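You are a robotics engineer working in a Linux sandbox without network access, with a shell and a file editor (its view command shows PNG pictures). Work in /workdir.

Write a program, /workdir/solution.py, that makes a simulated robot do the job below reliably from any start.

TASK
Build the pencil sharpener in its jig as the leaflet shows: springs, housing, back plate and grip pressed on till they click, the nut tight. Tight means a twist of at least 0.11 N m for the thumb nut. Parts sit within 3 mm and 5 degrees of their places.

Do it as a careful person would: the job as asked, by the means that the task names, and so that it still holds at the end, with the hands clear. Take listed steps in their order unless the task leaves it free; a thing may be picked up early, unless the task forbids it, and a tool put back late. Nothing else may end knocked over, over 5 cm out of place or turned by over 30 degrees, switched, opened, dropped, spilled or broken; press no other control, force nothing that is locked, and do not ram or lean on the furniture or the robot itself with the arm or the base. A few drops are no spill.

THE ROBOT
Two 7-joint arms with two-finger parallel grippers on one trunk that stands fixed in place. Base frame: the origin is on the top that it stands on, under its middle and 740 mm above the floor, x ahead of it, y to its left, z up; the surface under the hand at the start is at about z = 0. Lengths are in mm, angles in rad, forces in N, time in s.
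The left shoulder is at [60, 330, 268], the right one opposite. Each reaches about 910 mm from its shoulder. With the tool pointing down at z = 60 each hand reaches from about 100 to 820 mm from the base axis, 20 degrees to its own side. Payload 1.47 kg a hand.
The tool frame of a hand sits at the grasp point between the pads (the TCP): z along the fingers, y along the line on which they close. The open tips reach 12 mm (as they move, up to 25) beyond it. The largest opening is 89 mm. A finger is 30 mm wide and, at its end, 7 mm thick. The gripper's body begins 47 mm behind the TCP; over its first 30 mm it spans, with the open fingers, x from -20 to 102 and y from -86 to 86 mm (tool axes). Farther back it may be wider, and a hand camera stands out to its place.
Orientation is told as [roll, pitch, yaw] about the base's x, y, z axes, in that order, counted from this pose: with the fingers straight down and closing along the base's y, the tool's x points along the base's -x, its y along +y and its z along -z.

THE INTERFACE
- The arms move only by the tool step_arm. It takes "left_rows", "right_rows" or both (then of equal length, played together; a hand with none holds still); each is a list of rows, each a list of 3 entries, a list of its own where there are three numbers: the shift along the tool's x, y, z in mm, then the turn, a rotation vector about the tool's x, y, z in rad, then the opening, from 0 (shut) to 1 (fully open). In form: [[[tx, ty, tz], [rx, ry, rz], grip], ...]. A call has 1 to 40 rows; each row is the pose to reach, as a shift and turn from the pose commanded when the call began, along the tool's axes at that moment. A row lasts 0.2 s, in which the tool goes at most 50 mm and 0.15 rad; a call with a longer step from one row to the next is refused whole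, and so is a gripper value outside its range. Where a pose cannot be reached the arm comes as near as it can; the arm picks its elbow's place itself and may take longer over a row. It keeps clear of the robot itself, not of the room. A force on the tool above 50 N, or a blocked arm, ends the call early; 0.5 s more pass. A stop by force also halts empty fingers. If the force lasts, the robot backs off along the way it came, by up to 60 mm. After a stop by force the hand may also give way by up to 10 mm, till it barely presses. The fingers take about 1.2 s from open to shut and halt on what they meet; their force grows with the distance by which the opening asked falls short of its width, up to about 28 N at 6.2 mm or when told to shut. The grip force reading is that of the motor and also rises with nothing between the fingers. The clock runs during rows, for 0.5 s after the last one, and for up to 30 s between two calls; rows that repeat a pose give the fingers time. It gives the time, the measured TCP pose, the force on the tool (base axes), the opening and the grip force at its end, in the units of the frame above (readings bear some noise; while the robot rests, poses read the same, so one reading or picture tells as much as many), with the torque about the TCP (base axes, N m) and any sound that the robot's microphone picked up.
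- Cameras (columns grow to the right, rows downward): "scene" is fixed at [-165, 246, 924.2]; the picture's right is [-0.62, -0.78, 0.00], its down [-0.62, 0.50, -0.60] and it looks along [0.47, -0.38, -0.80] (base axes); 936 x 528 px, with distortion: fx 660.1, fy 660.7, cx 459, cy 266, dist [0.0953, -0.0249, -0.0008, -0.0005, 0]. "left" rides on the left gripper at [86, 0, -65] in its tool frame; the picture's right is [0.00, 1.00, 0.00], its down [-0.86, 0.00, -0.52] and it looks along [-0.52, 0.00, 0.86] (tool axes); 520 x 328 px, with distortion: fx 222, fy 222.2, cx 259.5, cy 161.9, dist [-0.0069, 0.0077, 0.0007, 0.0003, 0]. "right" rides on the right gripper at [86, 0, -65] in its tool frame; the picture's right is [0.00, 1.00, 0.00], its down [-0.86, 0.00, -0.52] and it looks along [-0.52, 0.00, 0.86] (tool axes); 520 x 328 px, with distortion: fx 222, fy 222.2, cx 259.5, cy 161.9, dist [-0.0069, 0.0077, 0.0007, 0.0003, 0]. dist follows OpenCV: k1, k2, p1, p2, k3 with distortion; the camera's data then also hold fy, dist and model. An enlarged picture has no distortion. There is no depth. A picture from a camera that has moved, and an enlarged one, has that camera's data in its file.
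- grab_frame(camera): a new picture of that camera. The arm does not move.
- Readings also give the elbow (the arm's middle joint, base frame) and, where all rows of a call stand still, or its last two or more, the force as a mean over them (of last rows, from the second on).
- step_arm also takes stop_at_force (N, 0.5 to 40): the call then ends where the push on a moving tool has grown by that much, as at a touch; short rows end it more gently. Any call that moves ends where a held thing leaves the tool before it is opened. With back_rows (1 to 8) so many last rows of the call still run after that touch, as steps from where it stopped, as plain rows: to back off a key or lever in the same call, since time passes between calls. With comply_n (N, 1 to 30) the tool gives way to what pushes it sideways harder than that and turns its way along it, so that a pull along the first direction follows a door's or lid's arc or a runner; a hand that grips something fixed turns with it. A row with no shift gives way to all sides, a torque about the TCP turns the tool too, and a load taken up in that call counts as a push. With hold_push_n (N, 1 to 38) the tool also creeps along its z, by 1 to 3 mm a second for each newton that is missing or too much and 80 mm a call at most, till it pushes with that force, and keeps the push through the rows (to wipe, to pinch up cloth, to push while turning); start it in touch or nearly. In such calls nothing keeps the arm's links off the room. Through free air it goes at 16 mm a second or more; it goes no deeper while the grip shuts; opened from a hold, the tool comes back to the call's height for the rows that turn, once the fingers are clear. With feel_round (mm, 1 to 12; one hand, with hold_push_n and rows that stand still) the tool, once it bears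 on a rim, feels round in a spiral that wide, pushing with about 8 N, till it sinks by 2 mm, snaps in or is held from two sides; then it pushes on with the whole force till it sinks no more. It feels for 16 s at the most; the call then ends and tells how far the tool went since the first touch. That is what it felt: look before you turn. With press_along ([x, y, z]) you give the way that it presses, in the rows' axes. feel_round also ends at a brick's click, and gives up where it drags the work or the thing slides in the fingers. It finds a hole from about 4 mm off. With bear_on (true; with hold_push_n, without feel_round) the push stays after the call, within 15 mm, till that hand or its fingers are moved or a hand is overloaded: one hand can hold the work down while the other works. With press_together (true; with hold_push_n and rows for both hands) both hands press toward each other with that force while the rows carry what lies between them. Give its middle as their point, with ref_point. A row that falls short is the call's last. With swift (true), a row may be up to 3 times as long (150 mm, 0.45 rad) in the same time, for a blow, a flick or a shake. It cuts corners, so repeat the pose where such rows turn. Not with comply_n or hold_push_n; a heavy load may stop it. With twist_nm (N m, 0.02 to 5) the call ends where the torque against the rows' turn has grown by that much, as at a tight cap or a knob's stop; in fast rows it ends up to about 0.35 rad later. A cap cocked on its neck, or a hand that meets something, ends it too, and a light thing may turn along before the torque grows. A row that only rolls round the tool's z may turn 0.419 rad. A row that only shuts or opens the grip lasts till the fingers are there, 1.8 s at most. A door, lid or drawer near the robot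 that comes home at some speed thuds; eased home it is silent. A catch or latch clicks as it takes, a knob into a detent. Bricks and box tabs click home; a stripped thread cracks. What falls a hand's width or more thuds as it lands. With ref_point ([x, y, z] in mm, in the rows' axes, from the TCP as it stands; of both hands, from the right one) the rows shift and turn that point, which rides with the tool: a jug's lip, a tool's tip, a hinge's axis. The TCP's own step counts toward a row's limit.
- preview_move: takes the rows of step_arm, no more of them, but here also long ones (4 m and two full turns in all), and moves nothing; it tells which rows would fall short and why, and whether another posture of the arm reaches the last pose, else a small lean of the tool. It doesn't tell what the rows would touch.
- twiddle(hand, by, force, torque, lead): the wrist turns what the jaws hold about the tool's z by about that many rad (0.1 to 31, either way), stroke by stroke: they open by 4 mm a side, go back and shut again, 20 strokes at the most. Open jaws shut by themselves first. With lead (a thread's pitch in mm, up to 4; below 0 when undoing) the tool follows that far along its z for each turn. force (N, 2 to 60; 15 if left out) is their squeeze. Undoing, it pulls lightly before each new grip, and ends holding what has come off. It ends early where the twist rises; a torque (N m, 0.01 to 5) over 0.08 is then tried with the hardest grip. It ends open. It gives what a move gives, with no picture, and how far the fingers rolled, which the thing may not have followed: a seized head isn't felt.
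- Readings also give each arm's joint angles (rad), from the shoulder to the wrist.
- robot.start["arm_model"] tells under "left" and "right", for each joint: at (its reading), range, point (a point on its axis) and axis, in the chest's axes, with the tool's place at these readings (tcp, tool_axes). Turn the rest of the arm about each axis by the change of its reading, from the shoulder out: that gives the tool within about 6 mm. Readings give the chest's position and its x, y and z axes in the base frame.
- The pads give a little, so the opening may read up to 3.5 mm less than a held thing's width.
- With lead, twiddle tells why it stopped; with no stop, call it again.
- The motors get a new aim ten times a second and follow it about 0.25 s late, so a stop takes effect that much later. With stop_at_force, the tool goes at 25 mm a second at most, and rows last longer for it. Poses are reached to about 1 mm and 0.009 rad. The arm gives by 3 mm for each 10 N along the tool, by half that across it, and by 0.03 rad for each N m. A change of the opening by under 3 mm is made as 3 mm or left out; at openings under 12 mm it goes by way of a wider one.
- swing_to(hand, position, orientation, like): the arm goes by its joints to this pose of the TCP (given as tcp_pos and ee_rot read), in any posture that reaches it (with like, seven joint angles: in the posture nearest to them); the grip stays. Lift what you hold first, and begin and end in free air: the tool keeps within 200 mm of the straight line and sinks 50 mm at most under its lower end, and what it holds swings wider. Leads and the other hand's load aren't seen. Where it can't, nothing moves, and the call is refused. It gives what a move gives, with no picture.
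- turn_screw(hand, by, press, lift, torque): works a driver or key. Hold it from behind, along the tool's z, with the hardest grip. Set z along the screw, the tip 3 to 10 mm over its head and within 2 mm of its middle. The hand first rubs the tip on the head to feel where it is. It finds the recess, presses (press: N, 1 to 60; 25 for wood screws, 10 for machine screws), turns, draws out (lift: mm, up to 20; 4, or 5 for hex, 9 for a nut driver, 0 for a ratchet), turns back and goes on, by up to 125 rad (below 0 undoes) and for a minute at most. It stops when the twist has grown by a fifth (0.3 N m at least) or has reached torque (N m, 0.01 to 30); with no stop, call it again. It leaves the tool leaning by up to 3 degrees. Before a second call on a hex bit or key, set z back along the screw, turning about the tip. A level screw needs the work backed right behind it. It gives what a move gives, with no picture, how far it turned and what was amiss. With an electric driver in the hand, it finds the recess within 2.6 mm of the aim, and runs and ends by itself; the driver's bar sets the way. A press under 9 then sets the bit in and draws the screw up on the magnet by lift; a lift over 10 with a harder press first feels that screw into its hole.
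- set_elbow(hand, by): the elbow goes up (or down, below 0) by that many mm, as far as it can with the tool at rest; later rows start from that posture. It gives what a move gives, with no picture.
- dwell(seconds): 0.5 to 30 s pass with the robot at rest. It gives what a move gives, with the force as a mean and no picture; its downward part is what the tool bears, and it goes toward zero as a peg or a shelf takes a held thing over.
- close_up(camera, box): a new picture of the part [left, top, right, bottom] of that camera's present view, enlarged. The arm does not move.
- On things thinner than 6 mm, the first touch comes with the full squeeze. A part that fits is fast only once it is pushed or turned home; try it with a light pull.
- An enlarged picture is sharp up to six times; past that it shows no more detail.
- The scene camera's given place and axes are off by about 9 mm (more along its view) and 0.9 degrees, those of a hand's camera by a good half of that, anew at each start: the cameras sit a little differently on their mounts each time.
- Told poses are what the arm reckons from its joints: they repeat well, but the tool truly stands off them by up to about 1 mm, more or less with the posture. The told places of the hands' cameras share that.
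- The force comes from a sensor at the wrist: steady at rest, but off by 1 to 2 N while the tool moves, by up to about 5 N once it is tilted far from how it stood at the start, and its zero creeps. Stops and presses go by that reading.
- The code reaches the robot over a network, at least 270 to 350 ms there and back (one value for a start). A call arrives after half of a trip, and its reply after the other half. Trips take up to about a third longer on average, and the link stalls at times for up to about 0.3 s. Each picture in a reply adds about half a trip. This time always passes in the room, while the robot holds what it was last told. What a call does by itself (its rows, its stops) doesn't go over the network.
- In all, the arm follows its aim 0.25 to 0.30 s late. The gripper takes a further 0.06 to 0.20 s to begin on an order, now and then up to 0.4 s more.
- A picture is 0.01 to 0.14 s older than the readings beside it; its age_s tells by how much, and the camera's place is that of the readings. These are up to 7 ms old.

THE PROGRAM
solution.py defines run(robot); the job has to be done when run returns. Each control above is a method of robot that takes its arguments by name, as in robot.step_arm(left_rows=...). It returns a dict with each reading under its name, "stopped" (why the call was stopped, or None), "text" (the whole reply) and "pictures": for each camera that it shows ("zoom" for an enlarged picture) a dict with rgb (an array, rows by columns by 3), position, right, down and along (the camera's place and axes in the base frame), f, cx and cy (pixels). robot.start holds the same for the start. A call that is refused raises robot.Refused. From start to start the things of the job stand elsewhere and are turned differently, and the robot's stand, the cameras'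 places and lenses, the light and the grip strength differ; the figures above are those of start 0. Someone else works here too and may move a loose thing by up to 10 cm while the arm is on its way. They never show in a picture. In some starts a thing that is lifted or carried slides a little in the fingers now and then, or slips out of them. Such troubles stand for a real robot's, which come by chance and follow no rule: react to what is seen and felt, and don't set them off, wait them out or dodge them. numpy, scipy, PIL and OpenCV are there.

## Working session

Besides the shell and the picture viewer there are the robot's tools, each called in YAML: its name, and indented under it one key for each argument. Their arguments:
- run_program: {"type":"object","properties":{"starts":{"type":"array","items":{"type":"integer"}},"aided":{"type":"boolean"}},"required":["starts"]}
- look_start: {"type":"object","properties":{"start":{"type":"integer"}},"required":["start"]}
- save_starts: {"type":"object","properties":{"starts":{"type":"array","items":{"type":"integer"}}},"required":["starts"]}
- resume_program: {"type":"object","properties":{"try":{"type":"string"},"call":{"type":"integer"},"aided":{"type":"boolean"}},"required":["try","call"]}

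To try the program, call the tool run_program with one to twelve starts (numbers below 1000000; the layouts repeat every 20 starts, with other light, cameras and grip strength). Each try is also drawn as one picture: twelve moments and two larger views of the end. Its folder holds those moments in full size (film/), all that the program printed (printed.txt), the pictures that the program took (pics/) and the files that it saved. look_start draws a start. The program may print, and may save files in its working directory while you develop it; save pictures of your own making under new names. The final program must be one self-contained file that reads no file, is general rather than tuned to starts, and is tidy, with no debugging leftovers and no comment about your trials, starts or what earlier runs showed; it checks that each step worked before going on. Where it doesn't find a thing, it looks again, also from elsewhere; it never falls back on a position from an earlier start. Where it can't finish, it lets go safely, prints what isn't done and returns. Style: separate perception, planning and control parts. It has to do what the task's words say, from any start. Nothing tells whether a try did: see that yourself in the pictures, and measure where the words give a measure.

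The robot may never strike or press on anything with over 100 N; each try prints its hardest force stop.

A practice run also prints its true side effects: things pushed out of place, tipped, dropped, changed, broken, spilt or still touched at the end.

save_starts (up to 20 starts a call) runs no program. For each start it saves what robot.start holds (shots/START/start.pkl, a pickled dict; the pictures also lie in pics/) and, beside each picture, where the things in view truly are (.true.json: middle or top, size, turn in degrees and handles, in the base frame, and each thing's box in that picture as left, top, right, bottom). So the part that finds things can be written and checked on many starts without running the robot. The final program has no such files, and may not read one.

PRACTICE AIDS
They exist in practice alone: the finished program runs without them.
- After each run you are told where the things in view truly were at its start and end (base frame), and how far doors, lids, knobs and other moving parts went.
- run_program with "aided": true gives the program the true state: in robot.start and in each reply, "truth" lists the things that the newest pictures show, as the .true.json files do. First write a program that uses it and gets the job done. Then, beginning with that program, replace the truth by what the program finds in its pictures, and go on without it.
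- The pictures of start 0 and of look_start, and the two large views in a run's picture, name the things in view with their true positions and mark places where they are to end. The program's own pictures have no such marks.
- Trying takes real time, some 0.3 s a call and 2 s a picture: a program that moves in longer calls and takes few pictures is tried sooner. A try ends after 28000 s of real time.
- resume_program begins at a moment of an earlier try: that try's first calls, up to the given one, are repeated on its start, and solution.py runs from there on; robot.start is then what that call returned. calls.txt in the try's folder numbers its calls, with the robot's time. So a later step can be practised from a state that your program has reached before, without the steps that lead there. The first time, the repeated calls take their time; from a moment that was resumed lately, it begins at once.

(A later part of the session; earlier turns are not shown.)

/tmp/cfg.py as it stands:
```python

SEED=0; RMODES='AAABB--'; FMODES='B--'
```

```bash
cd /workdir && ls && wc -l src/*.py && cat dev/build.sh && cat dev/cfg.py && cat dev/e4.py && ls runs | tail -30
```

```text
dev
log.txt
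old
pics
runs
shots
solution.py
src
start0
   127 src/00_head.py
   236 src/10_shape.py
   348 src/15_parts.py
   164 src/20_view.py
    71 src/30_fit.py
   200 src/35_search.py
    93 src/36_fallen.py
   211 src/38_world.py
   451 src/40_plan.py
   178 src/50_control.py
   501 src/60_job.py
  2580 total
#!/bin/bash
# usage: build.sh [extra dev files appended]
cd /workdir; cat src/[0-9]*.py "$@" > solution.py

SEED=1; MODES={SPINDLE:'BBBBC',DRAWER:'---AB',CHUCK:'----B'}; RMODES='-----------B'; FMODES='-------B'

# experiment: let parts fall during their carry, and see whether they are recovered
def hook(job):
    r=G['r']; rnd=np.random.default_rng(int(abs(sum(r.start['right_tcp_pos'])*10))+SEED); f0=job.fit; done=set()
    plan={p:rnd.choice(list(MODES.get(p,RMODES if p.turns==ROUND else FMODES))) for p in STEPS}
    if r.start['right_tcp_pos'][1]>0: plan={p:'-' for p in STEPS}
    log('PLAN',{p.name:str(m) for p,m in plan.items() if m!='-'})
    def fit():
        load=job.load; arm=job.arm; part=load.pick.part; W=job.world; mode=plan[part]
        if part in done or mode=='-': return f0()
        done.add(part); height,base=part.halts[0]; target=W.target(part,base,height)
        hover=load.hand_for(shifted(target,dz=max(height+10,W.top+18-target[2,3])))
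        if mode=='A':
            job.travel_to_any(arm,(shifted(h,dz=50) for h in job.planner.spots(load)))
            for lean in(-1.0,0.7):
                g=arm.aim@leaning(lean); g=shifted(g,dz=12-min(part.shape.heights(g@load.held).min(),finger_tips(g,20)[:,2].min()))
                if job.planner.obstacles(arm,5.).room(hand_boxes(arm.opening+12),[g])>0 and arm.can_follow([g]): arm.go([g]); break
            arm.open_to(arm.opening+12)
        elif mode=='B':
            go0=arm.go
            def go(poses,**k):
                if len(poses)<4 or 'stop_at_force' in k: return go0(poses,**k)
                path=steps_along([arm.aim,*poses],24,.14); far=[i for i,p in enumerate(path) if distance_across(p@load.held,W.frame@flat(-21))>120 and i<38] or [0]
                n=rnd.choice(far); path=path[:n+3]; rows=arm.rows(path); g=(arm.opening+12)/FULL_OPENING
                for q in rows[arm.side+'_rows'][n:]: q[2]=g
                arm.call('step_arm',**rows); arm.aim=arm.pose; arm.grip=g; arm.load_width=None; log('DROP B',part.name,load.pose[:3,3]); raise Setback('dropped on purpose')
            arm.go=go
            try: job.travel(arm,hover)
            finally: del arm.go
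            return f0()
        else:
            job.travel(arm,hover)
            if mode=='D': job.line_up(height,base)
            arm.open_to(arm.opening+12)
        log('DROP',mode,part.name,load.pose[:3,3]); raise Setback('dropped on purpose')
    job.fit=fit
044_start101
044_start102
044_start103
044_start106
044_start112
044_start113
045_start100
045_start104
045_start105
045_start110
045_start111
045_start115
045_start116
045_start117
045_start118
045_start119
045_start123
045_start126
046_start107
046_start108
046_start109
046_start114
046_start120
046_start122
046_start123
046_start124
046_start125
046_start132
046_start136
046_start143
```

```bash
cd /workdir && cat src/60_job.py
```

```text
# =============================================================================
# The job
# =============================================================================

class Job:
    """The right arm builds.  The left one fetches what the right can't take, and stops the crank while the nut is tightened."""

    TRIES = 10
    CLEAR_HEIGHT = 95.0
    THREAD_PITCH, NUT_TORQUE = 0.8, 0.16
    PROBES = [(0, 0)] + [(r * np.cos(a), r * np.sin(a)) for r, first in ((0.7, 0), (0.8, 0.8), (1.5, 0.4))
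                         for a in first + np.array([0, 2, 1, 3]) * np.pi / 2]

    def __init__(self, robot):
        self.builder, self.helper = Arm(robot, "right"), Arm(robot, "left")
        self.world = World([self.builder.base, self.helper.base])
        self.planner = Planner(self.world, self.builder, self.helper)
        self.arm, self.load = self.helper, None
        self.todo = [("find the jig", self.find_jig), ("find the parts", self.find_parts)]
        for part in STEPS:
            self.todo.append((f"fit the {part.name}", partial(self.add, part)))
            if part is SPINDLE:
                self.todo.append(("turn the spindle to its place", self.set_spindle))
            if part is NUT:
                self.todo += [("run the nut down", self.run_nut_down), ("tighten the nut", self.tighten_nut)]
            if part in (NUT, GRIP):
                self.todo.append(("turn the crank to its place", self.set_crank))
        self.todo.append(("take the hands away", self.withdraw))

    def run(self):
        while self.todo:
            self.persist(*self.todo[0])
            self.todo.pop(0)

    def persist(self, name, step):
        last = None
        for _ in range(self.TRIES):
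            try:
                if last:
                    self.back_off()
                if isinstance(last, Unreachable):
                    with suppress(Unreachable):
                        self.travel_to_any(self.arm, self.planner.open_places(self.arm))
                return step()
            except Setback as setback:
                print(f"Setback in '{name}': {setback}.")
                last = setback
        raise Stuck(f"can't {name}")

    # ----- Getting about -----

    def use(self, arm):
        """Hands the work area over to an arm."""
        if arm is not self.arm:
            self.travel(self.arm, self.planner.parking[self.arm], 0)
            self.arm = arm

    def travel(self, arm, goal, opening=None, beyond=()):
        """Takes a hand to a pose, feeling its way wherever it is low; it has to be able to go on to the poses beyond."""
        opening = arm.opening if opening is None else opening
        boxes, ready = (hand_boxes(width) + ([self.load.box] if self.load else []) for width in (arm.opening, opening))
        way = self.planner.route(arm, goal, boxes, ready, self.load)
        if way is None:
            raise Unreachable(f"the {arm.side} arm has no clear way")
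        stride = Arm.CARRYING_SHIFT if self.load else Arm.ROW_SHIFT
        arm.go(way.rise, stride=stride)
        if way.slow:
            arm.swing(way.stops[1])
            arm.go(way.stops[2:-1], stride=stride)
        for stop in way.stops[-1 if way.slow else 1:]:
            arm.swing(stop)
        if not self.load and abs(opening - arm.opening) > 2:
            arm.open_to(opening)
        if distance(arm.aim, goal) > 1 or beyond:
            if not arm.can_follow([*way.descent, goal, *beyond]):
                raise Unreachable(f"the {arm.side} arm can't reach the place")
            path = steps_along([*way.descent, goal], 20, 0.1)
            free = [pose for pose in path if pose[2, 3] + min(box[4] for box in ready) > self.CLEAR_HEIGHT]
            if free:
                arm.go(free[1::2] + free[-1:], stride=stride)
            if len(free) < len(path):
                arm.go(path[len(free):], stop_at_force=7)

    def travel_to_any(self, arm, goals, opening=None):
        """Goes to the first of these poses that the arm can get to, and returns it."""
        for goal in islice((goal for goal in goals if self.planner.reaches(arm, goal)), 25):
            self.planner.refused.append((arm, goal))
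            with suppress(Unreachable):
                self.travel(arm, goal, opening)
                return self.planner.refused.pop()[1]
        raise Unreachable(f"the {arm.side} arm can't get to any of the places")

    def back_off(self):
        """After a setback, lifts the hand clear of the work and notes whether it has lost its part."""
        arm, load = self.arm, self.load
        if load and arm.load_width is None:
            self.world.last_seen[load.pick.part], self.load = load.pose, None
        if JIG in self.world.poses and distance_across(arm.aim, self.world.frame) < 110:
            lowest = self.load.box[4] if self.load else -finger_reach(arm.opening)
            arm.go([shifted(arm.aim, dz=max(0.0, self.world.top + 15 - arm.aim[2, 3] - lowest))], stop_at_force=12)

    def withdraw(self):
        self.travel(self.arm, turned(self.arm.base, self.world.frame @ flat(z=Arm.LOOKOUT_HEIGHT), 0))

    # ----- Finding things -----

    def lookouts(self, near, reach, stations):
        """Looks over the table, first within reach of a place; yields the pictures from each station."""
        cells = self.world.cells()
        wanted = np.exp(-np.linalg.norm(cells[:, :2] - near[:2, 3], axis=1) / reach)
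        self.use(self.builder)
        for _ in range(stations):
            self.travel_to_any(self.builder, self.planner.viewpoints(cells, wanted), 0)
            views = self.builder.panorama()
            yield views
            for view in views:
                wanted[view.sample(view.free_of(self.world.stand), cells) > 0.5] *= 0.05

    def survey(self, things, near, stations=9):
        """Looks over the table, first near a place, till the things are found."""
        world, views = self.world, []
        for fresh in self.lookouts(near, 400 if len(things) > 1 else 150, stations):
            views = views[-12:] * self.builder.calibrated + fresh
            world.review(fresh)
            for thing in world.loose() if JIG in world.poses else [JIG]:
                if thing not in world.poses and (fit := world.seek(thing, views)).score > thing.sure:
                    world.put(thing, fit.pose)
            if all(thing in world.poses for thing in things):
                return

    def look_round(self, place):
        """Pictures of a place from three sides."""
        views = []
        for goals in self.planner.views_round(self.arm, place):
            with suppress(Unreachable):
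                self.travel_to_any(self.arm, goals, 0)
                views += [self.arm.picture([130, top, 390, top + 164]) for top in (0, 76)]
        return views

    def recover(self, part):
        """Looks closely for a part that may have fallen: where it was lost, then wherever it seems to show from afar."""
        world, middle = self.world, flat(*part.shape.middle)
        places = [world.last_seen[part] @ middle]
        best = world.seek_fallen(part, self.look_round(places[0]), places[0])
        lookouts = self.lookouts(places[0], 150, 7)
        while best.score < part.sure_fallen and (views := next(lookouts, None)):
            hint = world.seek_fallen(part, views)
            place = hint.pose @ middle
            if hint.score > 0.5 * part.sure_fallen and all(distance_across(place, other) > 40 for other in places):
                places.append(place)
                best = best_of([best, world.seek_fallen(part, self.look_round(place) or views, place)])
        if best.score > 0.65 * part.sure_fallen:
            world.put(part, best.pose)

    def find(self, thing):
        if thing in self.world.touched:
            self.recover(thing)
        else:
            self.survey([thing], self.world.last_seen.get(thing, self.world.frame))
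        if thing not in self.world.poses:
            raise Stuck(f"the {thing.name} is nowhere to be seen")

    def find_jig(self):
        world, arm = self.world, self.builder
        world.forget(JIG)
        self.find(JIG)
        self.planner.choose_parking(arm)
        self.travel(arm, world.frame @ flat(-20, 0, Arm.LOOKOUT_HEIGHT), 0)
        view = arm.whole_picture()
        leaflet = find_leaflet(view, world.frame)
        if leaflet.score > LEAFLET.sure:
            world.put(LEAFLET, leaflet.pose)
        self.calibrate(arm)
        if LEAFLET in world.poses:
            view.pose = view.hand @ arm.mount
            world.put(LEAFLET, find_leaflet(view, world.frame).pose)

    def calibrate(self, arm):
        """Measures how an arm's camera sits, from pictures of the jig."""
        world, views = self.world, []
        for goal in self.planner.calibration_views(arm):
            with suppress(Unreachable):
                self.travel_to_any(arm, [goal], FULL_OPENING)
                views.append(self.picture_of(JIG, 12))
        if len(views) < 3:
            raise Setback("the jig can't be seen from enough sides")
        fit, mount = calibrate(views, world.shape(JIG), world.frame, world.around(world.frame, *world.members(JIG)), arm.mount)
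        if fit.score < (0.47 if arm is self.builder else 0.35):
            raise Setback("the pictures of the jig don't agree")
        arm.mount, arm.calibrated = mount, True
        if arm is self.builder:
            world.put(JIG, upright(fit.pose))

    def find_parts(self):
        self.survey(self.world.loose(), self.world.frame, 6)

    def picture_of(self, thing, margin=4.0):
        return self.arm.picture_of(apply(self.world.poses[thing], self.world.shape(thing).corners), margin)

    # ----- Taking and setting down -----

    def add(self, part):
        """Brings a part into its seat.  One that isn't held as it has to be is set down in a good place and taken again."""
        for _ in range(12):
            if part in self.world.fitted:
                return self.inspect(part)
            if not self.load:
                self.take(next(filter(self.planner.hemmed_in, STEPS[STEPS.index(part) + 1:]), part))
            elif self.load.pick.part is part and self.load.ready:
                self.fit()
            else:
                self.set_down()
        raise Setback(f"the {part.name} can't be brought to hand")

    def take(self, part):
        world, holder = self.world, self.world.holder(part)
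        if holder not in world.poses:
            self.find(holder)
        try:
            pick = self.approach(part)
            for thing in dict.fromkeys([holder, part]):
                if not world.locate(thing, [self.picture_of(thing, 12)], 3 if thing is holder else 1):
                    raise Setback(f"the {thing.name} isn't where it was")
            self.grasp(pick)
        except Setback:
            world.forget(world.holder(part))
            raise

    def approach(self, part):
        """Brings a hand above a part, ready to take it; returns how."""
        world = self.world
        for _ in range(18):
            pick, pose = self.planner.pick(part), world.poses[part]
            if pick is None:
                break
            self.use(pick.arm)
            if not pick.arm.calibrated:
                self.calibrate(pick.arm)
            top = max(thing.shape.heights(world.poses[thing]).max() for thing in world.members(world.holder(part)))
            try:
                self.travel(pick.arm, pick.hover(pose, top), pick.grasp.opening, [pick.hand(pose)])
                return pick
            except Unreachable:
                self.planner.refused.append((pick.arm, pick.hand(pose)))
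        self.planner.refused.clear()
        raise Unreachable(f"there is no way to take the {part.name}")

    def grasp(self, pick):
        """From above a part: goes down round it, makes sure that it is still there, shuts the fingers and lifts it."""
        world, arm, part = self.world, pick.arm, pick.part
        hand = pick.hand(world.poses[part])
        world.touched.add(part)
        if arm.follow([drawn_back(hand, arm.aim[2, 3] - hand[2, 3]), hand], stop_at_force=6) and distance(arm.pose, hand) > 1.5:
            self.planner.bumps.append(hand)
            raise Setback(f"the fingers met something beside the {part.name}")
        if not world.locate(part, [self.picture_of(part)], 1) or distance(pick.hand(world.poses[part]), hand) > 3.5:
            raise Setback(f"the {part.name} isn't between the fingers")
        arm.open_to(0)
        views = [self.picture_of(part)]
        held = inverse(views[0].hand) @ world.poses[part] @ flat(yaw=pick.turn)
        fit, slid = world.locate_held(part, pick.grasp, held, views)
        if fit.score < World.SEEN or not -5 < arm.opening - pick.grasp.width < 2.5:
            arm.open_to(pick.grasp.opening)
            raise Setback(f"the fingers didn't get hold of the {part.name}")
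        world.lift(part)
        self.load, arm.load_width = Load(pick, fit.pose if slid else held, fit.pose), arm.opening
        arm.go([drawn_back(arm.aim, 35 + 25 * max(0.0, pick.grasp.lean))], stop_at_force=12)
        self.measure_load()

    def measure_load(self, views=None):
        load, part = self.load, self.load.pick.part
        corners = apply(load.pose, part.shape.corners)
        fit, slid = self.world.locate_held(part, load.pick.grasp, load.taken, views or [self.arm.picture_of(corners, 15)])
        if slid or fit.score < World.SEEN:
            fit, slid = self.world.locate_held(part, load.pick.grasp, load.taken, [self.arm.picture_of(corners, 50)])
        if fit.score < World.SEEN:
            load.doubt = 30.0
            raise Setback(f"the {part.name} isn't seen in the fingers")
        load.taken, load.held, load.doubt = fit.pose if slid else load.taken, fit.pose, 0.0

    def release(self, pose, gap, rise):
        """Lets the part go where it stands, and draws the fingers up."""
        pick, self.load = self.load.pick, None
        self.world.put(pick.part, pose)
        pick.arm.open_to(pick.grasp.width + gap)
        pick.arm.go([shifted(pick.arm.aim, dz=rise)], stride=15)

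    def set_down(self):
        """Lowers the part till it touches.  If it does so early, and again in another place, it hangs lower than it seems.

        One that had fallen over is looked for anew, as it may roll or stand otherwise than thought.
        """
        arm, load = self.arm, self.load
        with suppress(Setback):
            self.measure_load()
        above = self.travel_to_any(arm, (shifted(hand, dz=20 + load.doubt) for hand in self.planner.spots(load)))
        arm.follow([shifted(above, dz=-23 - load.doubt)], stop_at_force=4)
        if above[2, 3] - arm.pose[2, 3] < 15 and not load.bumped:
            load.bumped = True
            self.planner.bumps.append(above)
            arm.go([shifted(above, dz=20)])
            raise Setback(f"something is in the way of the {load.pick.part.name}")
        self.release(load.pick.part.shape.on_table(load.pose), 10, 35)
        if tilt_of(load.pick.grasp.frame) > 0.3:
            self.world.forget(load.pick.part)

    # ----- Fitting -----

    def fit(self):
        world, arm, load = self.world, self.builder, self.load
        part = load.pick.part
        height, base = part.halts[0]
        target = world.target(part, base, height)
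        self.travel(arm, load.hand_for(shifted(target, dz=max(height + 10, world.top + 18 - target[2, 3]))))
        self.measure_load()
        for number, (height, base) in enumerate(part.halts):
            if number:
                self.feel_down(target, height, height + 1.5)
            target = self.line_up(height, base)
        self.feel_down(target, part.rest if part.slides_home else part.rest - 2.5, part.rest + part.leeway)
        if part.clicks and not arm.press():
            load.tries += 1
            raise Setback(f"the {part.name} didn't click")
        rest = flat(z=part.rest) if part is NUT else leaning(CRANK_SAG * (part is CRANK))
        world.fitted.append(part)
        self.release(flat(*load.pose[:2, 3], target[2, 3], yaw_of(load.pose)) @ rest, 5, 45)

    def line_up(self, height, base):
        """Halts the part above its seat, measures it and what it has to meet, and brings the two in line; returns the seat."""
        world, arm, load = self.world, self.builder, self.load
        part = load.pick.part
        halt = load.hand_for(shifted(world.target(part, base, height), dz=height)) @ flat(part.peek)
        arm.follow([shifted(halt, dz=arm.aim[2, 3] - halt[2, 3]), halt], stop_at_force=5)
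        if distance(arm.pose, halt) > 3:
            raise Setback(f"the {part.name} met something above its seat")
        both = np.r_[apply(load.pose, part.shape.corners), apply(world.frame @ part.seat, part.shape.corners)]
        views = [self.picture_of(JIG), arm.picture_of(both, 2)]
        self.measure_load(views)
        if not load.ready:
            raise Setback(f"the {part.name} has slid in the fingers")
        extra = [(part.shape, views[0].hand @ load.held)]
        world.locate_jig(views, extra)
        if base is not JIG:
            world.locate_fitted(base, views, extra)
        target = world.target(part, base, height)
        arm.arrive(load.hand_for(shifted(target, dz=height)), 0.025 if height > 20 or part.turns == ROUND else 0.0)
        return target

    def feel_down(self, target, goal, enough):
        """Lowers the part towards a height above its seat; where it catches before it is low enough, it is tried a little aside."""
        arm, load = self.builder, self.load
        part = load.pick.part
        probes = [shifted(target, dx, dy) for dx, dy in self.PROBES]
        if part is CRANK:
            probes[1:1] = [target @ flat(yaw=turn) for turn in (0.14, -0.14)]
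        for number, probe in enumerate(probes):
            hand = load.hand_for(probe)
            if number:
                arm.go([shifted(arm.aim, dz=2.5)])
                arm.arrive(shifted(hand, dz=arm.pose[2, 3] - hand[2, 3]), 0.0)
            gently = part.touch < 2 and arm.aim[2, 3] - hand[2, 3] < goal + 12
            arm.follow([shifted(hand, dz=goal)], 0.4 if gently else Arm.ROW_SHIFT, stop_at_force=part.touch if gently else max(part.touch, 3))
            if arm.pose[2, 3] - hand[2, 3] < enough:
                return
        load.tries += 1
        raise Setback(f"the {part.name} catches on something")

    def sides_of(self, part):
        """Yields pictures of a fitted part: from where the hand is, then from two more sides."""
        yield self.picture_of(part, 10)
        for turn in (-1.2, 1.2):
            self.travel(self.builder, turned(self.builder.base, flat(*self.world.poses[part][:2, 3], self.world.top + 45), turn))
            yield self.picture_of(part, 10)

    def inspect(self, part):
        """Looks, from several sides if need be, whether a part that was let go sits in its seat."""
        world, arm = self.world, self.builder
        for view in self.sides_of(part):
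            views = [view]
            if part in (ROLLER, RING, HOUSING, BACK, COLLAR):
                views.append(arm.picture_of(apply(world.poses[SPINDLE], [(0, 0, 50), (0, 0, 84)]), 12))
                world.locate_fitted(SPINDLE, views, [])
            if world.seated(part, views):
                return
        world.fitted.remove(part)
        world.forget(part)
        raise Setback(f"the {part.name} isn't in its seat")

    # ----- The spindle, the nut and the crank -----

    def set_spindle(self):
        """Turns the spindle by its shaft till its arm points at the drawer."""
        for _ in range(4):
            angle = self.world.locate_spindle(list(self.sides_of(SPINDLE)))
            if abs(angle) < 0.3:
                return
            self.hand_over_axis(angle / 2, SPINDLE.seat[2, 3] + 54)
            self.builder.roll(-angle)
            self.builder.go([shifted(self.builder.aim, dz=40)], stride=15)
        raise Setback("the spindle doesn't stay in its place")

    def hand_over_axis(self, turn, tip=NUT.seat[2, 3] + 5.5):
        """Brings the builder's open fingers beside the nut, or with their tips at another height on the spindle."""
        arm, goal = self.builder, turned(self.builder.base, self.world.frame @ flat(z=tip + finger_reach(24)), turn)
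        if distance(arm.aim, goal) > 8:
            self.travel(arm, shifted(goal, dz=40), 34)
            arm.go([goal], stop_at_force=6)
            return
        if arm.opening < 33:
            arm.open_to(34)
        arm.swing(goal)

    def crank_angle(self):
        """How far the crank stands from its place, as seen from beside the nut."""
        for turn in (2.6, 0.8, -1.2):
            self.hand_over_axis(turn)
            view = self.builder.picture_of(apply(self.world.frame @ CRANK.seat, at_height(circle(0, 0, 55), 12)))
            angle = self.world.locate_crank([view])
            if angle is not None:
                return angle
        raise Setback("the crank isn't seen")

    def stroke(self, sweep):
        """Turns the nut clockwise.  The hand bears down on it meanwhile, which brakes the spindle."""
        self.hand_over_axis(2.6)
        return self.builder.roll(-sweep, hold_push_n=6, twist_nm=0.06)

    def run_nut_down(self):
        """Turns the nut till the crank turns with it."""
        for _ in range(7):
            self.stroke(5.2)
        angle = self.crank_angle()
        for _ in range(8):
            sweep = float(np.clip(angle % (2 * np.pi), 1.5, 5.2))
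            stopped, expected = self.stroke(sweep), angle - sweep
            angle = self.crank_angle()
            if stopped or abs(wrap(angle - expected)) < 0.4:
                return
        raise Setback("the nut doesn't come down on the crank")

    def set_crank(self, tolerance=0.025):
        """Turns the crank to its place by the nut.  The pads pull the nut's flats into line, so each turn begins where the last ended."""
        turn = np.inf
        for _ in range(6):
            angle = self.crank_angle()
            if abs(angle) < tolerance:
                return
            turn = turn if abs(turn - angle) < 2.6 else angle / 2
            self.hand_over_axis(turn)
            self.builder.roll(-angle)
            turn -= angle
        raise Setback("the crank doesn't stay in its place")

    def tighten_nut(self):
        """Twists the nut while the helper's fingers stand in the crank's way."""
        helper = self.helper
        self.set_crank(0.5)
        plan = self.planner.crank_stop()
        if plan is None:
            raise Stuck("the left hand can't get to the crank")
        (high, ready, stop), turn, angle = plan
        self.hand_over_axis(turn)
        try:
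            helper.swing(high)
            helper.go([ready, stop @ flat(z=30)])
            helper.go([stop], stop_at_force=6)
            for _ in range(12):
                self.hand_over_axis(turn)
                if "torque asked for" in (self.builder.twiddle(angle, self.THREAD_PITCH, self.NUT_TORQUE) or ""):
                    break
            else:
                raise Setback("the nut doesn't get tight")
        finally:
            if distance(helper.aim, stop) < distance(high, stop) - 5:
                helper.go([ready, high], stride=20)
            helper.swing(self.planner.parking[helper])
        self.crank_angle()
        if not self.world.seated(NUT, [self.picture_of(NUT, 10)]):
            raise Setback("the nut doesn't sit on the crank")

    # ----- Giving up -----

    def let_go(self):
        """Sets down what is held, and takes the hand away."""
        with suppress(Setback):
            self.back_off()
        with suppress(Setback):
            if self.load:
                self.set_down()
        with suppress(Setback):
            self.withdraw()


def run(robot):
    job = Job(robot)
    try:
        job.run()
        print("The sharpener is built.")
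    except Stuck as reason:
        job.let_go()
        print(f"Stopped: {reason}. Not done: {'; '.join(name for name, _ in job.todo)}.")
```

```bash
cd /workdir && cat src/40_plan.py
```

```text
# =============================================================================
# Planning
# =============================================================================

def polar(base, hand):
    """A hand pose about an arm's base: radius, azimuth, height, turn (0 with the camera outermost) and lean."""
    dx, dy = hand[:2, 3] - base
    azimuth, heading = np.arctan2(dy, dx), yaw_of(hand)
    return np.array([np.hypot(dx, dy), azimuth, hand[2, 3], wrap(heading - azimuth - np.pi), lean_of(flat(yaw=-heading) @ hand)])


def from_polar(base, radius, azimuth, z, turn=0.0, lean=0.0):
    return flat(*base, 0, azimuth) @ flat(radius, 0, z, np.pi + turn) @ leaning(lean)


def turned(base, pose, turn):
    """An upright hand at that pose's place, with this turn."""
    return from_polar(base, *polar(base, pose)[:3], turn)


def drawn_back(hand, height):
    return hand @ flat(z=height / hand[2, 2])


def over_table(hand, opening):
    """The hand's pose, raised if any of the hand would be under the table's top."""
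    lowest = apply(hand, [(x, 0, box[4]) for box in hand_boxes(opening) for x in box[:2]])[:, 2].min()
    return shifted(hand, dz=max(0.0, TABLE_HEIGHT - lowest))


def finger_tips(hand, opening):
    across = [side * (opening / 2 + thickness) for side in (-1, 1) for thickness in (0, 7)]
    return apply(hand, list(product((-PAD_HALF_WIDTH, PAD_HALF_WIDTH), across, [-finger_reach(opening)])))


class Kinematics:
    """An arm's joints.  The arm is always kept with its elbow straight above the line from its base to its wrist."""

    FREE = [0, 1, 3, 4, 5, 6]
    SHOULDER, ELBOW, WRIST = 1, 3, 5

    def __init__(self, model, chest):
        self.rest, self.limits = np.array(model["at"]), np.array(model["range"])
        self.points, self.axes = np.add(model["point"], chest), unit(np.array(model["axis"]))
        self.hand = rigid(Rotation.from_matrix(np.transpose(model["tool_axes"]) * TOOL_AXES).as_matrix(), np.add(model["tcp"], chest))
        self.base = self.points[0, :2]

    def chain(self, angles):
        """The hand's pose, and each joint's place and axis."""
        pose, points, axes = np.eye(4), [], []
        for point, axis, turn in zip(self.points, self.axes, Rotation.from_rotvec(self.axes * np.c_[angles - self.rest]).as_matrix()):
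            points.append(apply(pose, point))
            axes.append(pose[:3, :3] @ axis)
            pose = pose @ rigid(turn, point - turn @ point)
        return pose @ self.hand, np.array(points), np.array(axes)

    def skeleton(self, angles):
        """Points along the arm from the shoulder to the hand."""
        hand, points, _ = self.chain(angles)
        knots = [*points[[self.SHOULDER, self.ELBOW, self.WRIST]], *apply(hand, [(0, 0, 220), (-60, 0, 80), (0, 0, 30)])]
        return np.vstack([np.linspace(a, b, 8) for a, b in zip(knots, knots[1:])])

    def solve(self, goal, overbend=0.0):
        """The joint angles for a hand pose, or None; the elbow may be taken to bend that much beyond its limit."""
        _, azimuth, _, turn, _ = polar(self.base, goal)
        angles = np.array([azimuth * np.sign(self.axes[0, 2]), 0.0, 0.0, 2.0, 0.0, 1.15, 0.0])
        angles[6] = turn * np.sign(self.chain(angles)[2][6, 2])
        for _ in range(40):
            pose, points, axes = self.chain(angles)
            miss = np.r_[goal[:3, 3] - pose[:3, 3], 300 * to_vector(goal @ inverse(pose))[3:]]
            if np.abs(miss).max() < 0.2:
                angles[[4, 6]] = wrap(angles[[4, 6]])
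                highest = self.limits[:, 1] + overbend * np.eye(7)[self.ELBOW]
                return angles if ((angles > self.limits[:, 0] + 0.02) & (angles < highest - 0.02)).all() else None
            jacobian = np.c_[np.cross(axes, pose[:3, 3] - points), 300 * axes][self.FREE].T
            step = jacobian.T @ np.linalg.solve(jacobian @ jacobian.T + 100 * np.eye(6), miss)
            angles[self.FREE] += step / max(1.0, 3 * np.abs(step).max())
        return None


class Obstacles:
    """Points that a hand has to keep away from, given in clouds with a margin each."""

    def __init__(self, clouds):
        self.points = np.vstack([points for points, _ in clouds])
        self.margins = np.concatenate([np.full(len(points), margin) for points, margin in clouds])

    def room(self, boxes, hands, enough=10.0):
        """The least distance beyond the margins from a hand at any of these poses; its boxes are taller than any thing.

        A hand that leans far is tried higher up as well, as it might pass under the points.
        """
        boxes = np.array(boxes)
        low, high = boxes[:, [0, 2, 4]], boxes[:, [1, 3, 4]] + (0, 0, 150)
        least = enough
        for hand in (shifted(hand, dz=dz) for hand in hands for dz in range(0, 1 if tilt_of(hand) < 0.7 else 61, 15)):
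            local = apply(inverse(hand), self.points)
            near = np.maximum(low.min(0) - local, local - high.max(0)).max(1) < self.margins + least
            if near.any():
                outside = np.maximum(low - local[near, None], local[near, None] - high).clip(0)
                gaps = np.linalg.norm(outside, axis=2).min(1)
                least = min(least, float((gaps - self.margins[near] - (gaps == 0)).min()))
            if least < 0:
                break
        return least

    def spare(self, skeleton, radius=55.0):
        """Whether an arm's links between the elbow and the hand keep clear of all but its own shoulder."""
        tall = (self.points[:, 2] > 200) & (np.linalg.norm(self.points[:, :2] - skeleton[0, :2], axis=1) > 100)
        links = skeleton[8:24]
        return bool((np.linalg.norm(links[:, None] - self.points[tall], axis=2) - self.margins[tall] > radius).all())


class Way:
    """From where a hand is to a goal: straight moves up to a height, stops round the arm's base, straight moves down.

    To get past the trunk, the hand may go round in a lane: tucked in or stretched out, at a given radius from the base.
    """

    def __init__(self, arm, goal, height, lane, allowed):
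        self.base, self.height, self.lane, self.allowed, self.slow = arm.base, height, lane, allowed, False
        self.rise, self.descent = self.ramp(arm.aim), self.ramp(goal)[::-1]
        first, last = polar(self.base, self.rise[-1]), polar(self.base, self.descent[0])
        self.places = np.linspace(first, last, 2 + int(abs(last[1] - first[1]) / 1.2))
        if lane:
            self.places = np.array([first, *((lane, *place[1:]) for place in self.places), last])
        self.stops = [from_polar(self.base, *place) for place in self.places]

    def ramp(self, hand):
        """From a pose up to where the arm can swing; very near its base or far from it, the hand backs out the way it points."""
        radius, azimuth, z, turn, lean = polar(self.base, hand)
        height = max(z, self.height)
        lifted = shifted(hand, dz=min(height - z, 120)) if 260 < radius < 670 else drawn_back(hand, min(height - z, 40 if radius < 670 else 20))
        radius, turn = np.clip(polar(self.base, lifted)[0], 260, 700 - 0.4 * height), np.clip(turn, -2.95, 2.95)
        top = from_polar(self.base, radius, azimuth, height, turn, lean if 0 < lean < 0.65 else 0.0)
        return [lifted if self.allowed(lifted) else hand, top]

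    def slowed(self, bulge, turn):
        """The same way by close stops for straight moves, bulging to one side; the hand swings to this turn for them, and back."""
        places = np.vstack([self.places[0], *(np.linspace(a, b, 6)[1:] for a, b in zip(self.places, self.places[1:]))])
        side = unit((self.stops[-1] - self.stops[0])[[1, 0], 3] * (1, -1))
        stops = [turned(self.base, shifted(from_polar(self.base, *place), *bulge * np.sin(angle) * side), turn) @ leaning(place[4])
                 for place, angle in zip(places, np.linspace(0, np.pi, len(places)))]
        way = copy(self)
        way.stops, way.slow = [self.stops[0], *stops, self.stops[-1]], True
        return way

    def risk(self, things, load):
        """Grows with the height, with the length, and most with the stretch on which the part hangs over other things."""
        points = np.array([(stop @ load.held)[:2, 3] for stop in steps_along(self.stops[1:-1], 10, 9)])
        over = things.query(points)[0] < min(load.pick.part.shape.radius, 40) + 12
        return self.height + np.linalg.norm(np.diff(points, axis=0), axis=1) @ (over[1:] + 0.15)


@dataclass
class Pick:
    """A way to take a part; turn is that between the part as it lies and its look-alike that the grasp refers to."""
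    arm: object
    part: Part
    grasp: Grasp
    turn: float
    to_fit: bool
    cost: float

    def hand(self, pose):
        return pose @ flat(yaw=self.turn) @ self.grasp.hand

    def hover(self, pose, top):
        """The hand drawn back from its grasp, with the tips well over that height."""
        hand = self.hand(pose)
        return drawn_back(hand, top + 25 - finger_tips(hand, self.grasp.width)[:, 2].min())


@dataclass
class Load:
    """A part in a hand: how it was taken, its pose in the hand's frame then and now, and how often it was tried in its seat.

    doubt is how much lower it may hang if the camera has lost track of it.  bumped tells that it met something over the table.
    """
    pick: Pick
    taken: np.ndarray
    held: np.ndarray
    tries: int = 0
    doubt: float = 0.0
    bumped: bool = False

    @property
    def ready(self):
        """Whether the part is held as it has to be to be fitted.  The spindle can't stand on the table, and is fitted as it is held."""
        if self.pick.part is SPINDLE:
            return tilt_of(SPINDLE.stance(self.held)) < 0.3
        slide = self.held @ self.pick.grasp.hand
        spot = inverse(self.pick.grasp.hand) @ flat(self.pick.grasp.x, self.pick.grasp.y, self.pick.grasp.tip)
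        askew = self.doubt or tilt_of(slide) > 0.1 or distance(slide @ spot, spot) > 3.5
        return self.pick.to_fit and self.tries < 2 and not askew

    @property
    def pose(self):
        return self.pick.arm.pose @ self.held

    @property
    def box(self):
        corners = apply(self.held, self.pick.part.shape.corners)
        (x0, y0, z0), (x1, y1, _) = corners.min(0), corners.max(0)
        return x0, x1, y0, y1, z0 - self.doubt

    def hand_for(self, pose):
        """The hand's pose that brings the part there; the hand stays upright unless the part has tipped in it."""
        return pose @ inverse(self.held if tilt_of(self.held) > 0.03 else upright(self.held))


def rescues(part, pose):
    """Grasps for a part that has fallen over; the more upright and gently it can be set down, the less they cost."""
    ways, costs, floor = [], [], max(TABLE_HEIGHT, part.shape.heights(pose).min())

    def frames(spot):
        return [inverse(pose) @ flat(*spot[:2, 3], z, yaw_of(spot)) for z in sorted({max(floor, spot[2, 3] - depth) for depth in (14, 6)})]

    for waist in part.waists:
        spot = pose @ flat(waist.x, waist.y, waist.tip, waist.yaw)
        if abs(spot[2, 1]) < 0.27:
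            ways += [Grasp(0, 0, 0.6, waist.width, 0, aside, lean, gape, frame) for frame in frames(spot) for gape in (12, 5)
                     for lean, aside in ((-1.1, -16), (0.47, 13), (0.65, 13), (0, 0), (0, 13), (0, -13))]
    if part.turns == ROUND and abs(pose[2, 2]) < 0.2:
        lengthwise = frames(pose @ from_vector([0, 0, part.shape.height / 2, np.pi / 2, 0, 0]))[0]
        ways += [Grasp(0, 0, 0.6, part.shape.height, yaw, aside, 0, 8, lengthwise) for yaw in (0, np.pi) for aside in (0, 14, -14)]
    for grasp in ways:
        stance = part.stance(inverse(grasp.hand))
        drop = distance(over_table(stance @ grasp.hand, grasp.width), stance @ grasp.hand)
        costs.append(2 * tilt_of(stance) + drop / 10 - grasp.gape / 10 + (pose @ grasp.frame)[2, 3] / 10)
    return list(zip(ways, np.subtract(costs, min(costs, default=0))))


class Planner:
    """Chooses grasps, ways, places to look from and places to set a part down."""

    # Lean, aside and gape of a grasp.  Wide open, the fingers reach farther round the robot's base.
    SLANTS = ([(lean, aside, 12) for lean, aside in ((0, 0), (0.15, 8), (0.3, 12), (0.45, 13), (0.6, 14), (0.3, 7), (0.36, 4), (0.4, 1))]
              + [(0.5, aside, gape) for aside in (12, 10.5, 9, 8, 7, 6, 4.5, 3, 1, -1) for gape in (45, 90)])
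    MOST_TURN, OVERBEND = 2.85, 0.135

    def __init__(self, world, builder, helper):
        self.world, self.builder, self.helper = world, builder, helper
        self.refused, self.bumps, self.parking, self.parked = [], [], {}, {}
        for arm in (builder, helper):
            self.choose_parking(arm)

    def choose_parking(self, arm):
        """Finds a pose high up and inside the work area for an arm to wait in."""
        for azimuth in (0, 0.4, -0.4, 0.8, -0.8):
            self.parking[arm] = from_polar(arm.base, 260, azimuth, 600)
            self.parked[arm] = arm.joints.skeleton(arm.joints.solve(self.parking[arm]))
            if self.world.holds(self.parked[arm]):
                return

    def obstacles(self, arm, margin=0.0, without=()):
        """The things on the table, the robot's stand, and the other arm where it is parked."""
        clouds = [(apply(pose, shape.tops), margin) for shape, pose in self.world.bodies(*without)]
        clouds += [(apply(pose, shape.tops), 0.0) for shape, pose in self.world.stand]
        return Obstacles(clouds + [(self.parked[self.helper if arm is self.builder else self.builder], 60.0)])

    def has_room(self, arm, angles, obstacles):
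        """Whether the elbow and the hand stay inside the work area, and the links clear of the obstacles."""
        skeleton = arm.joints.skeleton(angles)
        return self.world.holds(skeleton) and obstacles.spare(skeleton)

    def keeps_off_walls(self, arm, hand):
        angles = arm.joints.solve(hand, self.OVERBEND)
        return angles is None or self.world.holds(arm.joints.skeleton(angles))

    def can_stand(self, arm, hand, overbend=0.0):
        angles = arm.joints.solve(hand, overbend)
        return angles is not None and self.has_room(arm, angles, self.obstacles(arm, without=self.world.poses))

    def reaches(self, arm, hand, opening=30.0):
        """Near its base an arm gets a little farther in than its usual posture allows; the finger tips are kept off the bases."""
        if any(np.linalg.norm(finger_tips(hand, opening) - (*each.base, 58), axis=1).min() < 82 for each in self.parked):
            return False
        if any(arm is who and distance(hand, pose) < 12 and np.trace(hand @ inverse(pose)) > 3.985 for who, pose in self.refused):
            return False
        return abs(polar(arm.base, hand)[3]) < self.MOST_TURN and self.can_stand(arm, hand, self.OVERBEND)

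    def can_shut(self, hand, width):
        """Whether the finger tips, which come forward as they shut, stay off the arms' feet: squares that bulge in front."""
        tips = np.vstack([finger_tips(hand, width)[:, :2] - each.base for each in self.parked])
        return np.abs(tips).max(1).min() > 51 and np.linalg.norm(tips - (16, 0), axis=1).min() > 55

    def route(self, arm, goal, boxes, ready, load):
        """A clear way to a pose, or None.  An empty hand takes the lowest one; a part is carried low and over bare table.

        The hand fills the boxes up to the last stop, and the ready ones from there on.
        """
        obstacles, lowest = self.obstacles(arm, 12.0), min(box[4] for box in boxes + ready)
        levels = (60, 100, 150, 220, 290)[0 if load else 1:] if LEAFLET in self.world.poses else (290,)
        ways = [Way(arm, goal, level - lowest, lane, partial(self.keeps_off_walls, arm)) for lane in (0, 185, 235, 400) for level in levels]
        if load:
            things = cKDTree(obstacles.points[:, :2])
            slow = [way.slowed(bulge, turn) for way in ways for turn in way.places[[-1, 0], 3]
                    for bulge in ([0] if way.lane else (0, 40, -40, 80, -80, 120, -120))]
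            ways = sorted(slow, key=lambda way: (way.lane > 0, way.risk(things, load))) + ways
        cramped = []
        for way in ways:
            descent = way.descent[:1] + steps_along(way.descent, 30, 0.3)
            if obstacles.room(ready, descent) > 0 and self.can_swing(arm, way.stops, boxes, obstacles):
                if obstacles.room(boxes, steps_along(way.rise, 30, 0.3)) > 0:
                    return way
                cramped.append(way)
        return max(cramped, key=lambda way: way.height, default=None)

    def can_swing(self, arm, stops, boxes, obstacles):
        """Whether the arm keeps clear as it goes by its joints from one of these poses to the next."""
        if obstacles.room(boxes, stops) <= 0:
            return False
        postures = [arm.joints.solve(stop) for stop in stops]
        if any(angles is None for angles in postures):
            return False
        passed = [angles for a, b in zip(postures, postures[1:]) for angles in np.linspace(a, b, 3 + int(np.abs(b - a).max() / 0.12))[1:]]
        return (obstacles.room(boxes, (arm.joints.chain(angles)[0] for angles in passed)) > 0
                and all(self.has_room(arm, angles, obstacles) for angles in passed[::-2]))

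    def options(self, part, pose, to_fit):
        """All ways to take a part: by the builder as it has to be held to be fitted, or else by either arm in any way."""
        arms = [self.builder] if part is SPINDLE else [self.builder, self.helper]
        turns = np.arange(part.turns) * 2 * np.pi / part.turns
        if part.turns == ROUND:
            turns += polar(self.builder.base, pose)[1] - yaw_of(pose)
        if tilt_of(pose) > 0.6:
            turns, holds = [0.0], [] if to_fit else [(arm, grasp, cost) for grasp, cost in rescues(part, pose) for arm in arms]
        elif to_fit or part is SPINDLE:
            seat = self.world.frame @ part.seat
            usable = [grasp for grasp in part.grasps if self.reaches(self.builder, seat @ grasp.hand)]
            holds = [(self.builder, grasp, 0.8 * rank) for rank, grasp in enumerate(usable[:1] if part.turns > 1 else usable)]
        else:
            own = [*part.handles, *part.grasps] if part.turns == 1 else part.handles or part.grasps[:1]
            holds = [(arm, replace(grasp, lean=lean, aside=aside, gape=gape), 0.7 * (grasp.width < 10) + 3 * lean
                      + max(0.0, (PAD_HALF_WIDTH - aside) * np.tan(lean) - 1.5) / 2 + (gape - 12) / 150)
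                     for arm in arms for grasp in own for lean, aside, gape in self.SLANTS]
        picks = [Pick(arm, part, grasp, turn, to_fit, cost) for arm, grasp, cost in holds for turn in turns]
        for pick in picks:
            hand = pick.hand(pose)
            pick.cost += 0.25 * abs(polar(pick.arm.base, hand)[3]) + 3 * (pick.arm is self.helper)
            pick.cost += sum(0.8 for arm, refused in self.refused if arm is pick.arm and distance(refused, hand) < 70)
            pick.cost += sum(1.5 for bump in self.bumps if distance(bump, hand) < 25 and abs(bump[:3, 1] @ hand[:3, 1]) > 0.98)
        return sorted(picks, key=lambda pick: pick.cost)

    def best_pick(self, part, pose, to_fit):
        """The cheapest way to take a part at that pose, a tight one costing more; None if there is none."""
        obstacles = {arm: self.obstacles(arm, without=[part]) for arm in (self.builder, self.helper)}
        itself = Obstacles([(apply(pose, points), 0.0) for points in (part.shape.tops, part.shape.corners)])
        best = None
        for pick in self.options(part, pose, to_fit):
            if best and pick.cost > best.cost:
                break
            boxes, hands = hand_boxes(pick.grasp.opening), [pick.hand(pose), pick.hover(pose, part.shape.heights(pose).max())]
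            room = obstacles[pick.arm].room(boxes, hands)
            pick.cost += 0.3 * max(0.0, 8 - room)
            if (room > 2 and (not best or pick.cost < best.cost) and itself.room(boxes, hands[:1]) > 1
                    and distance(over_table(hands[0], pick.grasp.width), hands[0]) < 0.5
                    and self.can_shut(hands[0], pick.grasp.width) and self.reaches(pick.arm, hands[0], pick.grasp.opening)
                    and self.keeps_off_walls(pick.arm, hands[1])):
                best = pick
        return best

    def pick(self, part):
        pose = self.world.poses[part]
        return self.best_pick(part, pose, True) or self.best_pick(part, pose, False)

    def ahead(self, part):
        """The planner for the time when this part's turn has come."""
        later = copy(self)
        later.world = self.world.foreseen(part)
        return later

    def hemmed_in(self, part):
        """Whether a part that stands by the builder's base is much easier to take now than with more built next to it."""
        if self.world.holder(part) is BLOCK or distance_across(self.world.poses.get(part, self.world.frame), flat(*self.builder.base)) > 150:
            return False
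        now, later = self.pick(part), self.ahead(part).pick(part)
        return now is not None and (later is None or later.cost > now.cost + 1)

    def spots(self, load):
        """Hand poses at which to set the held part down so that the builder can take it well; near and roomy ones first."""
        arm, part, table = load.pick.arm, load.pick.part, self.world.table
        obstacles = self.obstacles(arm)
        taken = cKDTree(np.vstack([obstacles.points[obstacles.points[:, 2] < 130, :2], *(bump[:2, 3] for bump in self.bumps)]))
        cells = grid(table.min(0), table.max(0), 20)
        radii = np.linalg.norm(cells - self.builder.base, axis=1)
        apart = np.min([np.linalg.norm(cells - pose[:2, 3], axis=1) for _, pose in self.world.stand], axis=0)
        room = taken.query(cells)[0]
        usable = (Delaunay(table).find_simplex(cells) >= 0) & (radii > 235) & (radii < 640) & (apart > 170) & (room > 25)
        costs = np.linalg.norm(cells - arm.aim[:2, 3], axis=1) - 6 * room.clip(0, 25 + part.shape.radius)
        stance, later = flat(yaw=yaw_of(arm.aim)) @ part.stance(load.held), self.ahead(part)
        middle = apply(stance, part.shape.corners).mean(0)[:2]
        for dearest, count in ((0.65, 60), (3.0, 300)):
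            for cell, eighth in product(cells[usable][np.argsort(costs[usable])[:count]], (0, 1, -1, 2, -2, 3, -3, 4)):
                pose = flat(*cell, 0, eighth * np.pi / 4) @ flat(*-middle) @ stance
                hand = over_table(load.hand_for(pose), load.pick.grasp.width)
                if (taken.query(apply(pose, part.shape.tops)[:, :2])[0].min() > 15
                        and obstacles.room(hand_boxes(load.pick.grasp.width + 12), [hand]) > 6 and self.reaches(arm, hand)):
                    again = later.best_pick(part, pose, tilt_of(pose) < 0.6)
                    if again and again.cost < dearest:
                        yield hand

    def viewpoints(self, cells, wanted):
        """Poses from which the builder's camera sees most of the wanted cells of the table, best first."""
        arm, options = self.builder, []
        focal, centre, _ = arm.lens
        bodies = self.world.stand + self.world.bodies(LEAFLET, *STEPS)
        for radius, azimuth in ((r, a) for r in (290, 400, 520) for a in np.arange(-2.4, 2.5, 0.4)):
            for turn in (-2.4, -1.2, 0.0, 1.2, 2.4):
                hand = from_polar(arm.base, radius, azimuth, Arm.LOOKOUT_HEIGHT, turn)
                if (apply(inverse(self.world.frame), hand[:3, 3]) < (*World.AREA[1] + 50, np.inf)).all():
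                    camera = hand @ arm.mount
                    local = apply(inverse(camera), cells)
                    pixels = centre + focal * local[:, :2] / np.maximum(local[:, 2:], 1.0)
                    seen = ((pixels > (15, 15)) & (pixels < (505, 225))).all(1) & (np.linalg.norm(local, axis=1) < 640)
                    seen[seen] = ~hidden(cells[seen], camera[:3, 3], bodies)
                    options.append((hand, seen))
        return [hand for hand, seen in sorted(options, key=lambda option: -wanted[option[1]].sum())]

    def open_places(self, arm):
        """Poses with much room round them, for a hand that finds no way on from where it is."""
        azimuth, turn = polar(arm.base, self.parking[arm])[1], np.clip(polar(arm.base, arm.aim)[3], -2.8, 2.8)
        return [from_polar(arm.base, radius, azimuth, z, turn) for z in (220, 330) for radius in (300, 400)]

    def views_round(self, arm, place):
        """For each of three sides, the poses from which an arm's camera can look at a place, near ones first."""
        radius, azimuth = polar(arm.base, place)[:2]
        return [[from_polar(arm.base, max(radius, 240), azimuth + aside, z, turn) for z in (190, 250) for aside in (0, -0.25, 0.25)]
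                for turn in (0.0, -1.9, 1.9)]

    def calibration_views(self, arm):
        """Poses round the jig that show it from all sides."""
        above = self.world.frame @ flat(-21, 0, max(160, self.world.top + 50), np.pi)
        return [above @ flat(0, side) for side in (-130, 130)] + [turned(arm.base, above, turn) for turn in (-2.3, -0.75, 0.8, 2.35)]

    def crank_stop(self):
        """The helper's way to where its shut fingers lie in the crank's path, and the turn and angle of a stroke clear of it."""
        frame, helper = self.world.frame, self.helper
        for azimuth, lift in product((1.48, 1.1, 1.85, 0.7), (60, 0, 120)):
            stop = frame @ flat(yaw=azimuth) @ flat(39, 0, 100) @ leaning(-1.2) @ flat(z=finger_reach(0), yaw=-np.pi / 2)
            way = [shifted(stop @ flat(z=90), dz=lift), stop @ flat(z=90), stop]
            obstacles = self.obstacles(helper, 5.0, [JIG, *self.world.fitted])
            if (all(self.can_stand(helper, pose) for pose in way)
                    and self.can_swing(helper, [helper.aim, way[0]], hand_boxes(0), obstacles)):
                towards = wrap(yaw_of(frame) + azimuth - polar(self.builder.base, frame)[1])
                first, last = max((towards - 1.1, -2.8), (2.8, towards + 1.1), key=lambda span: span[0] - span[1])
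                return way, first, min(2.2, first - last)
        return None
```

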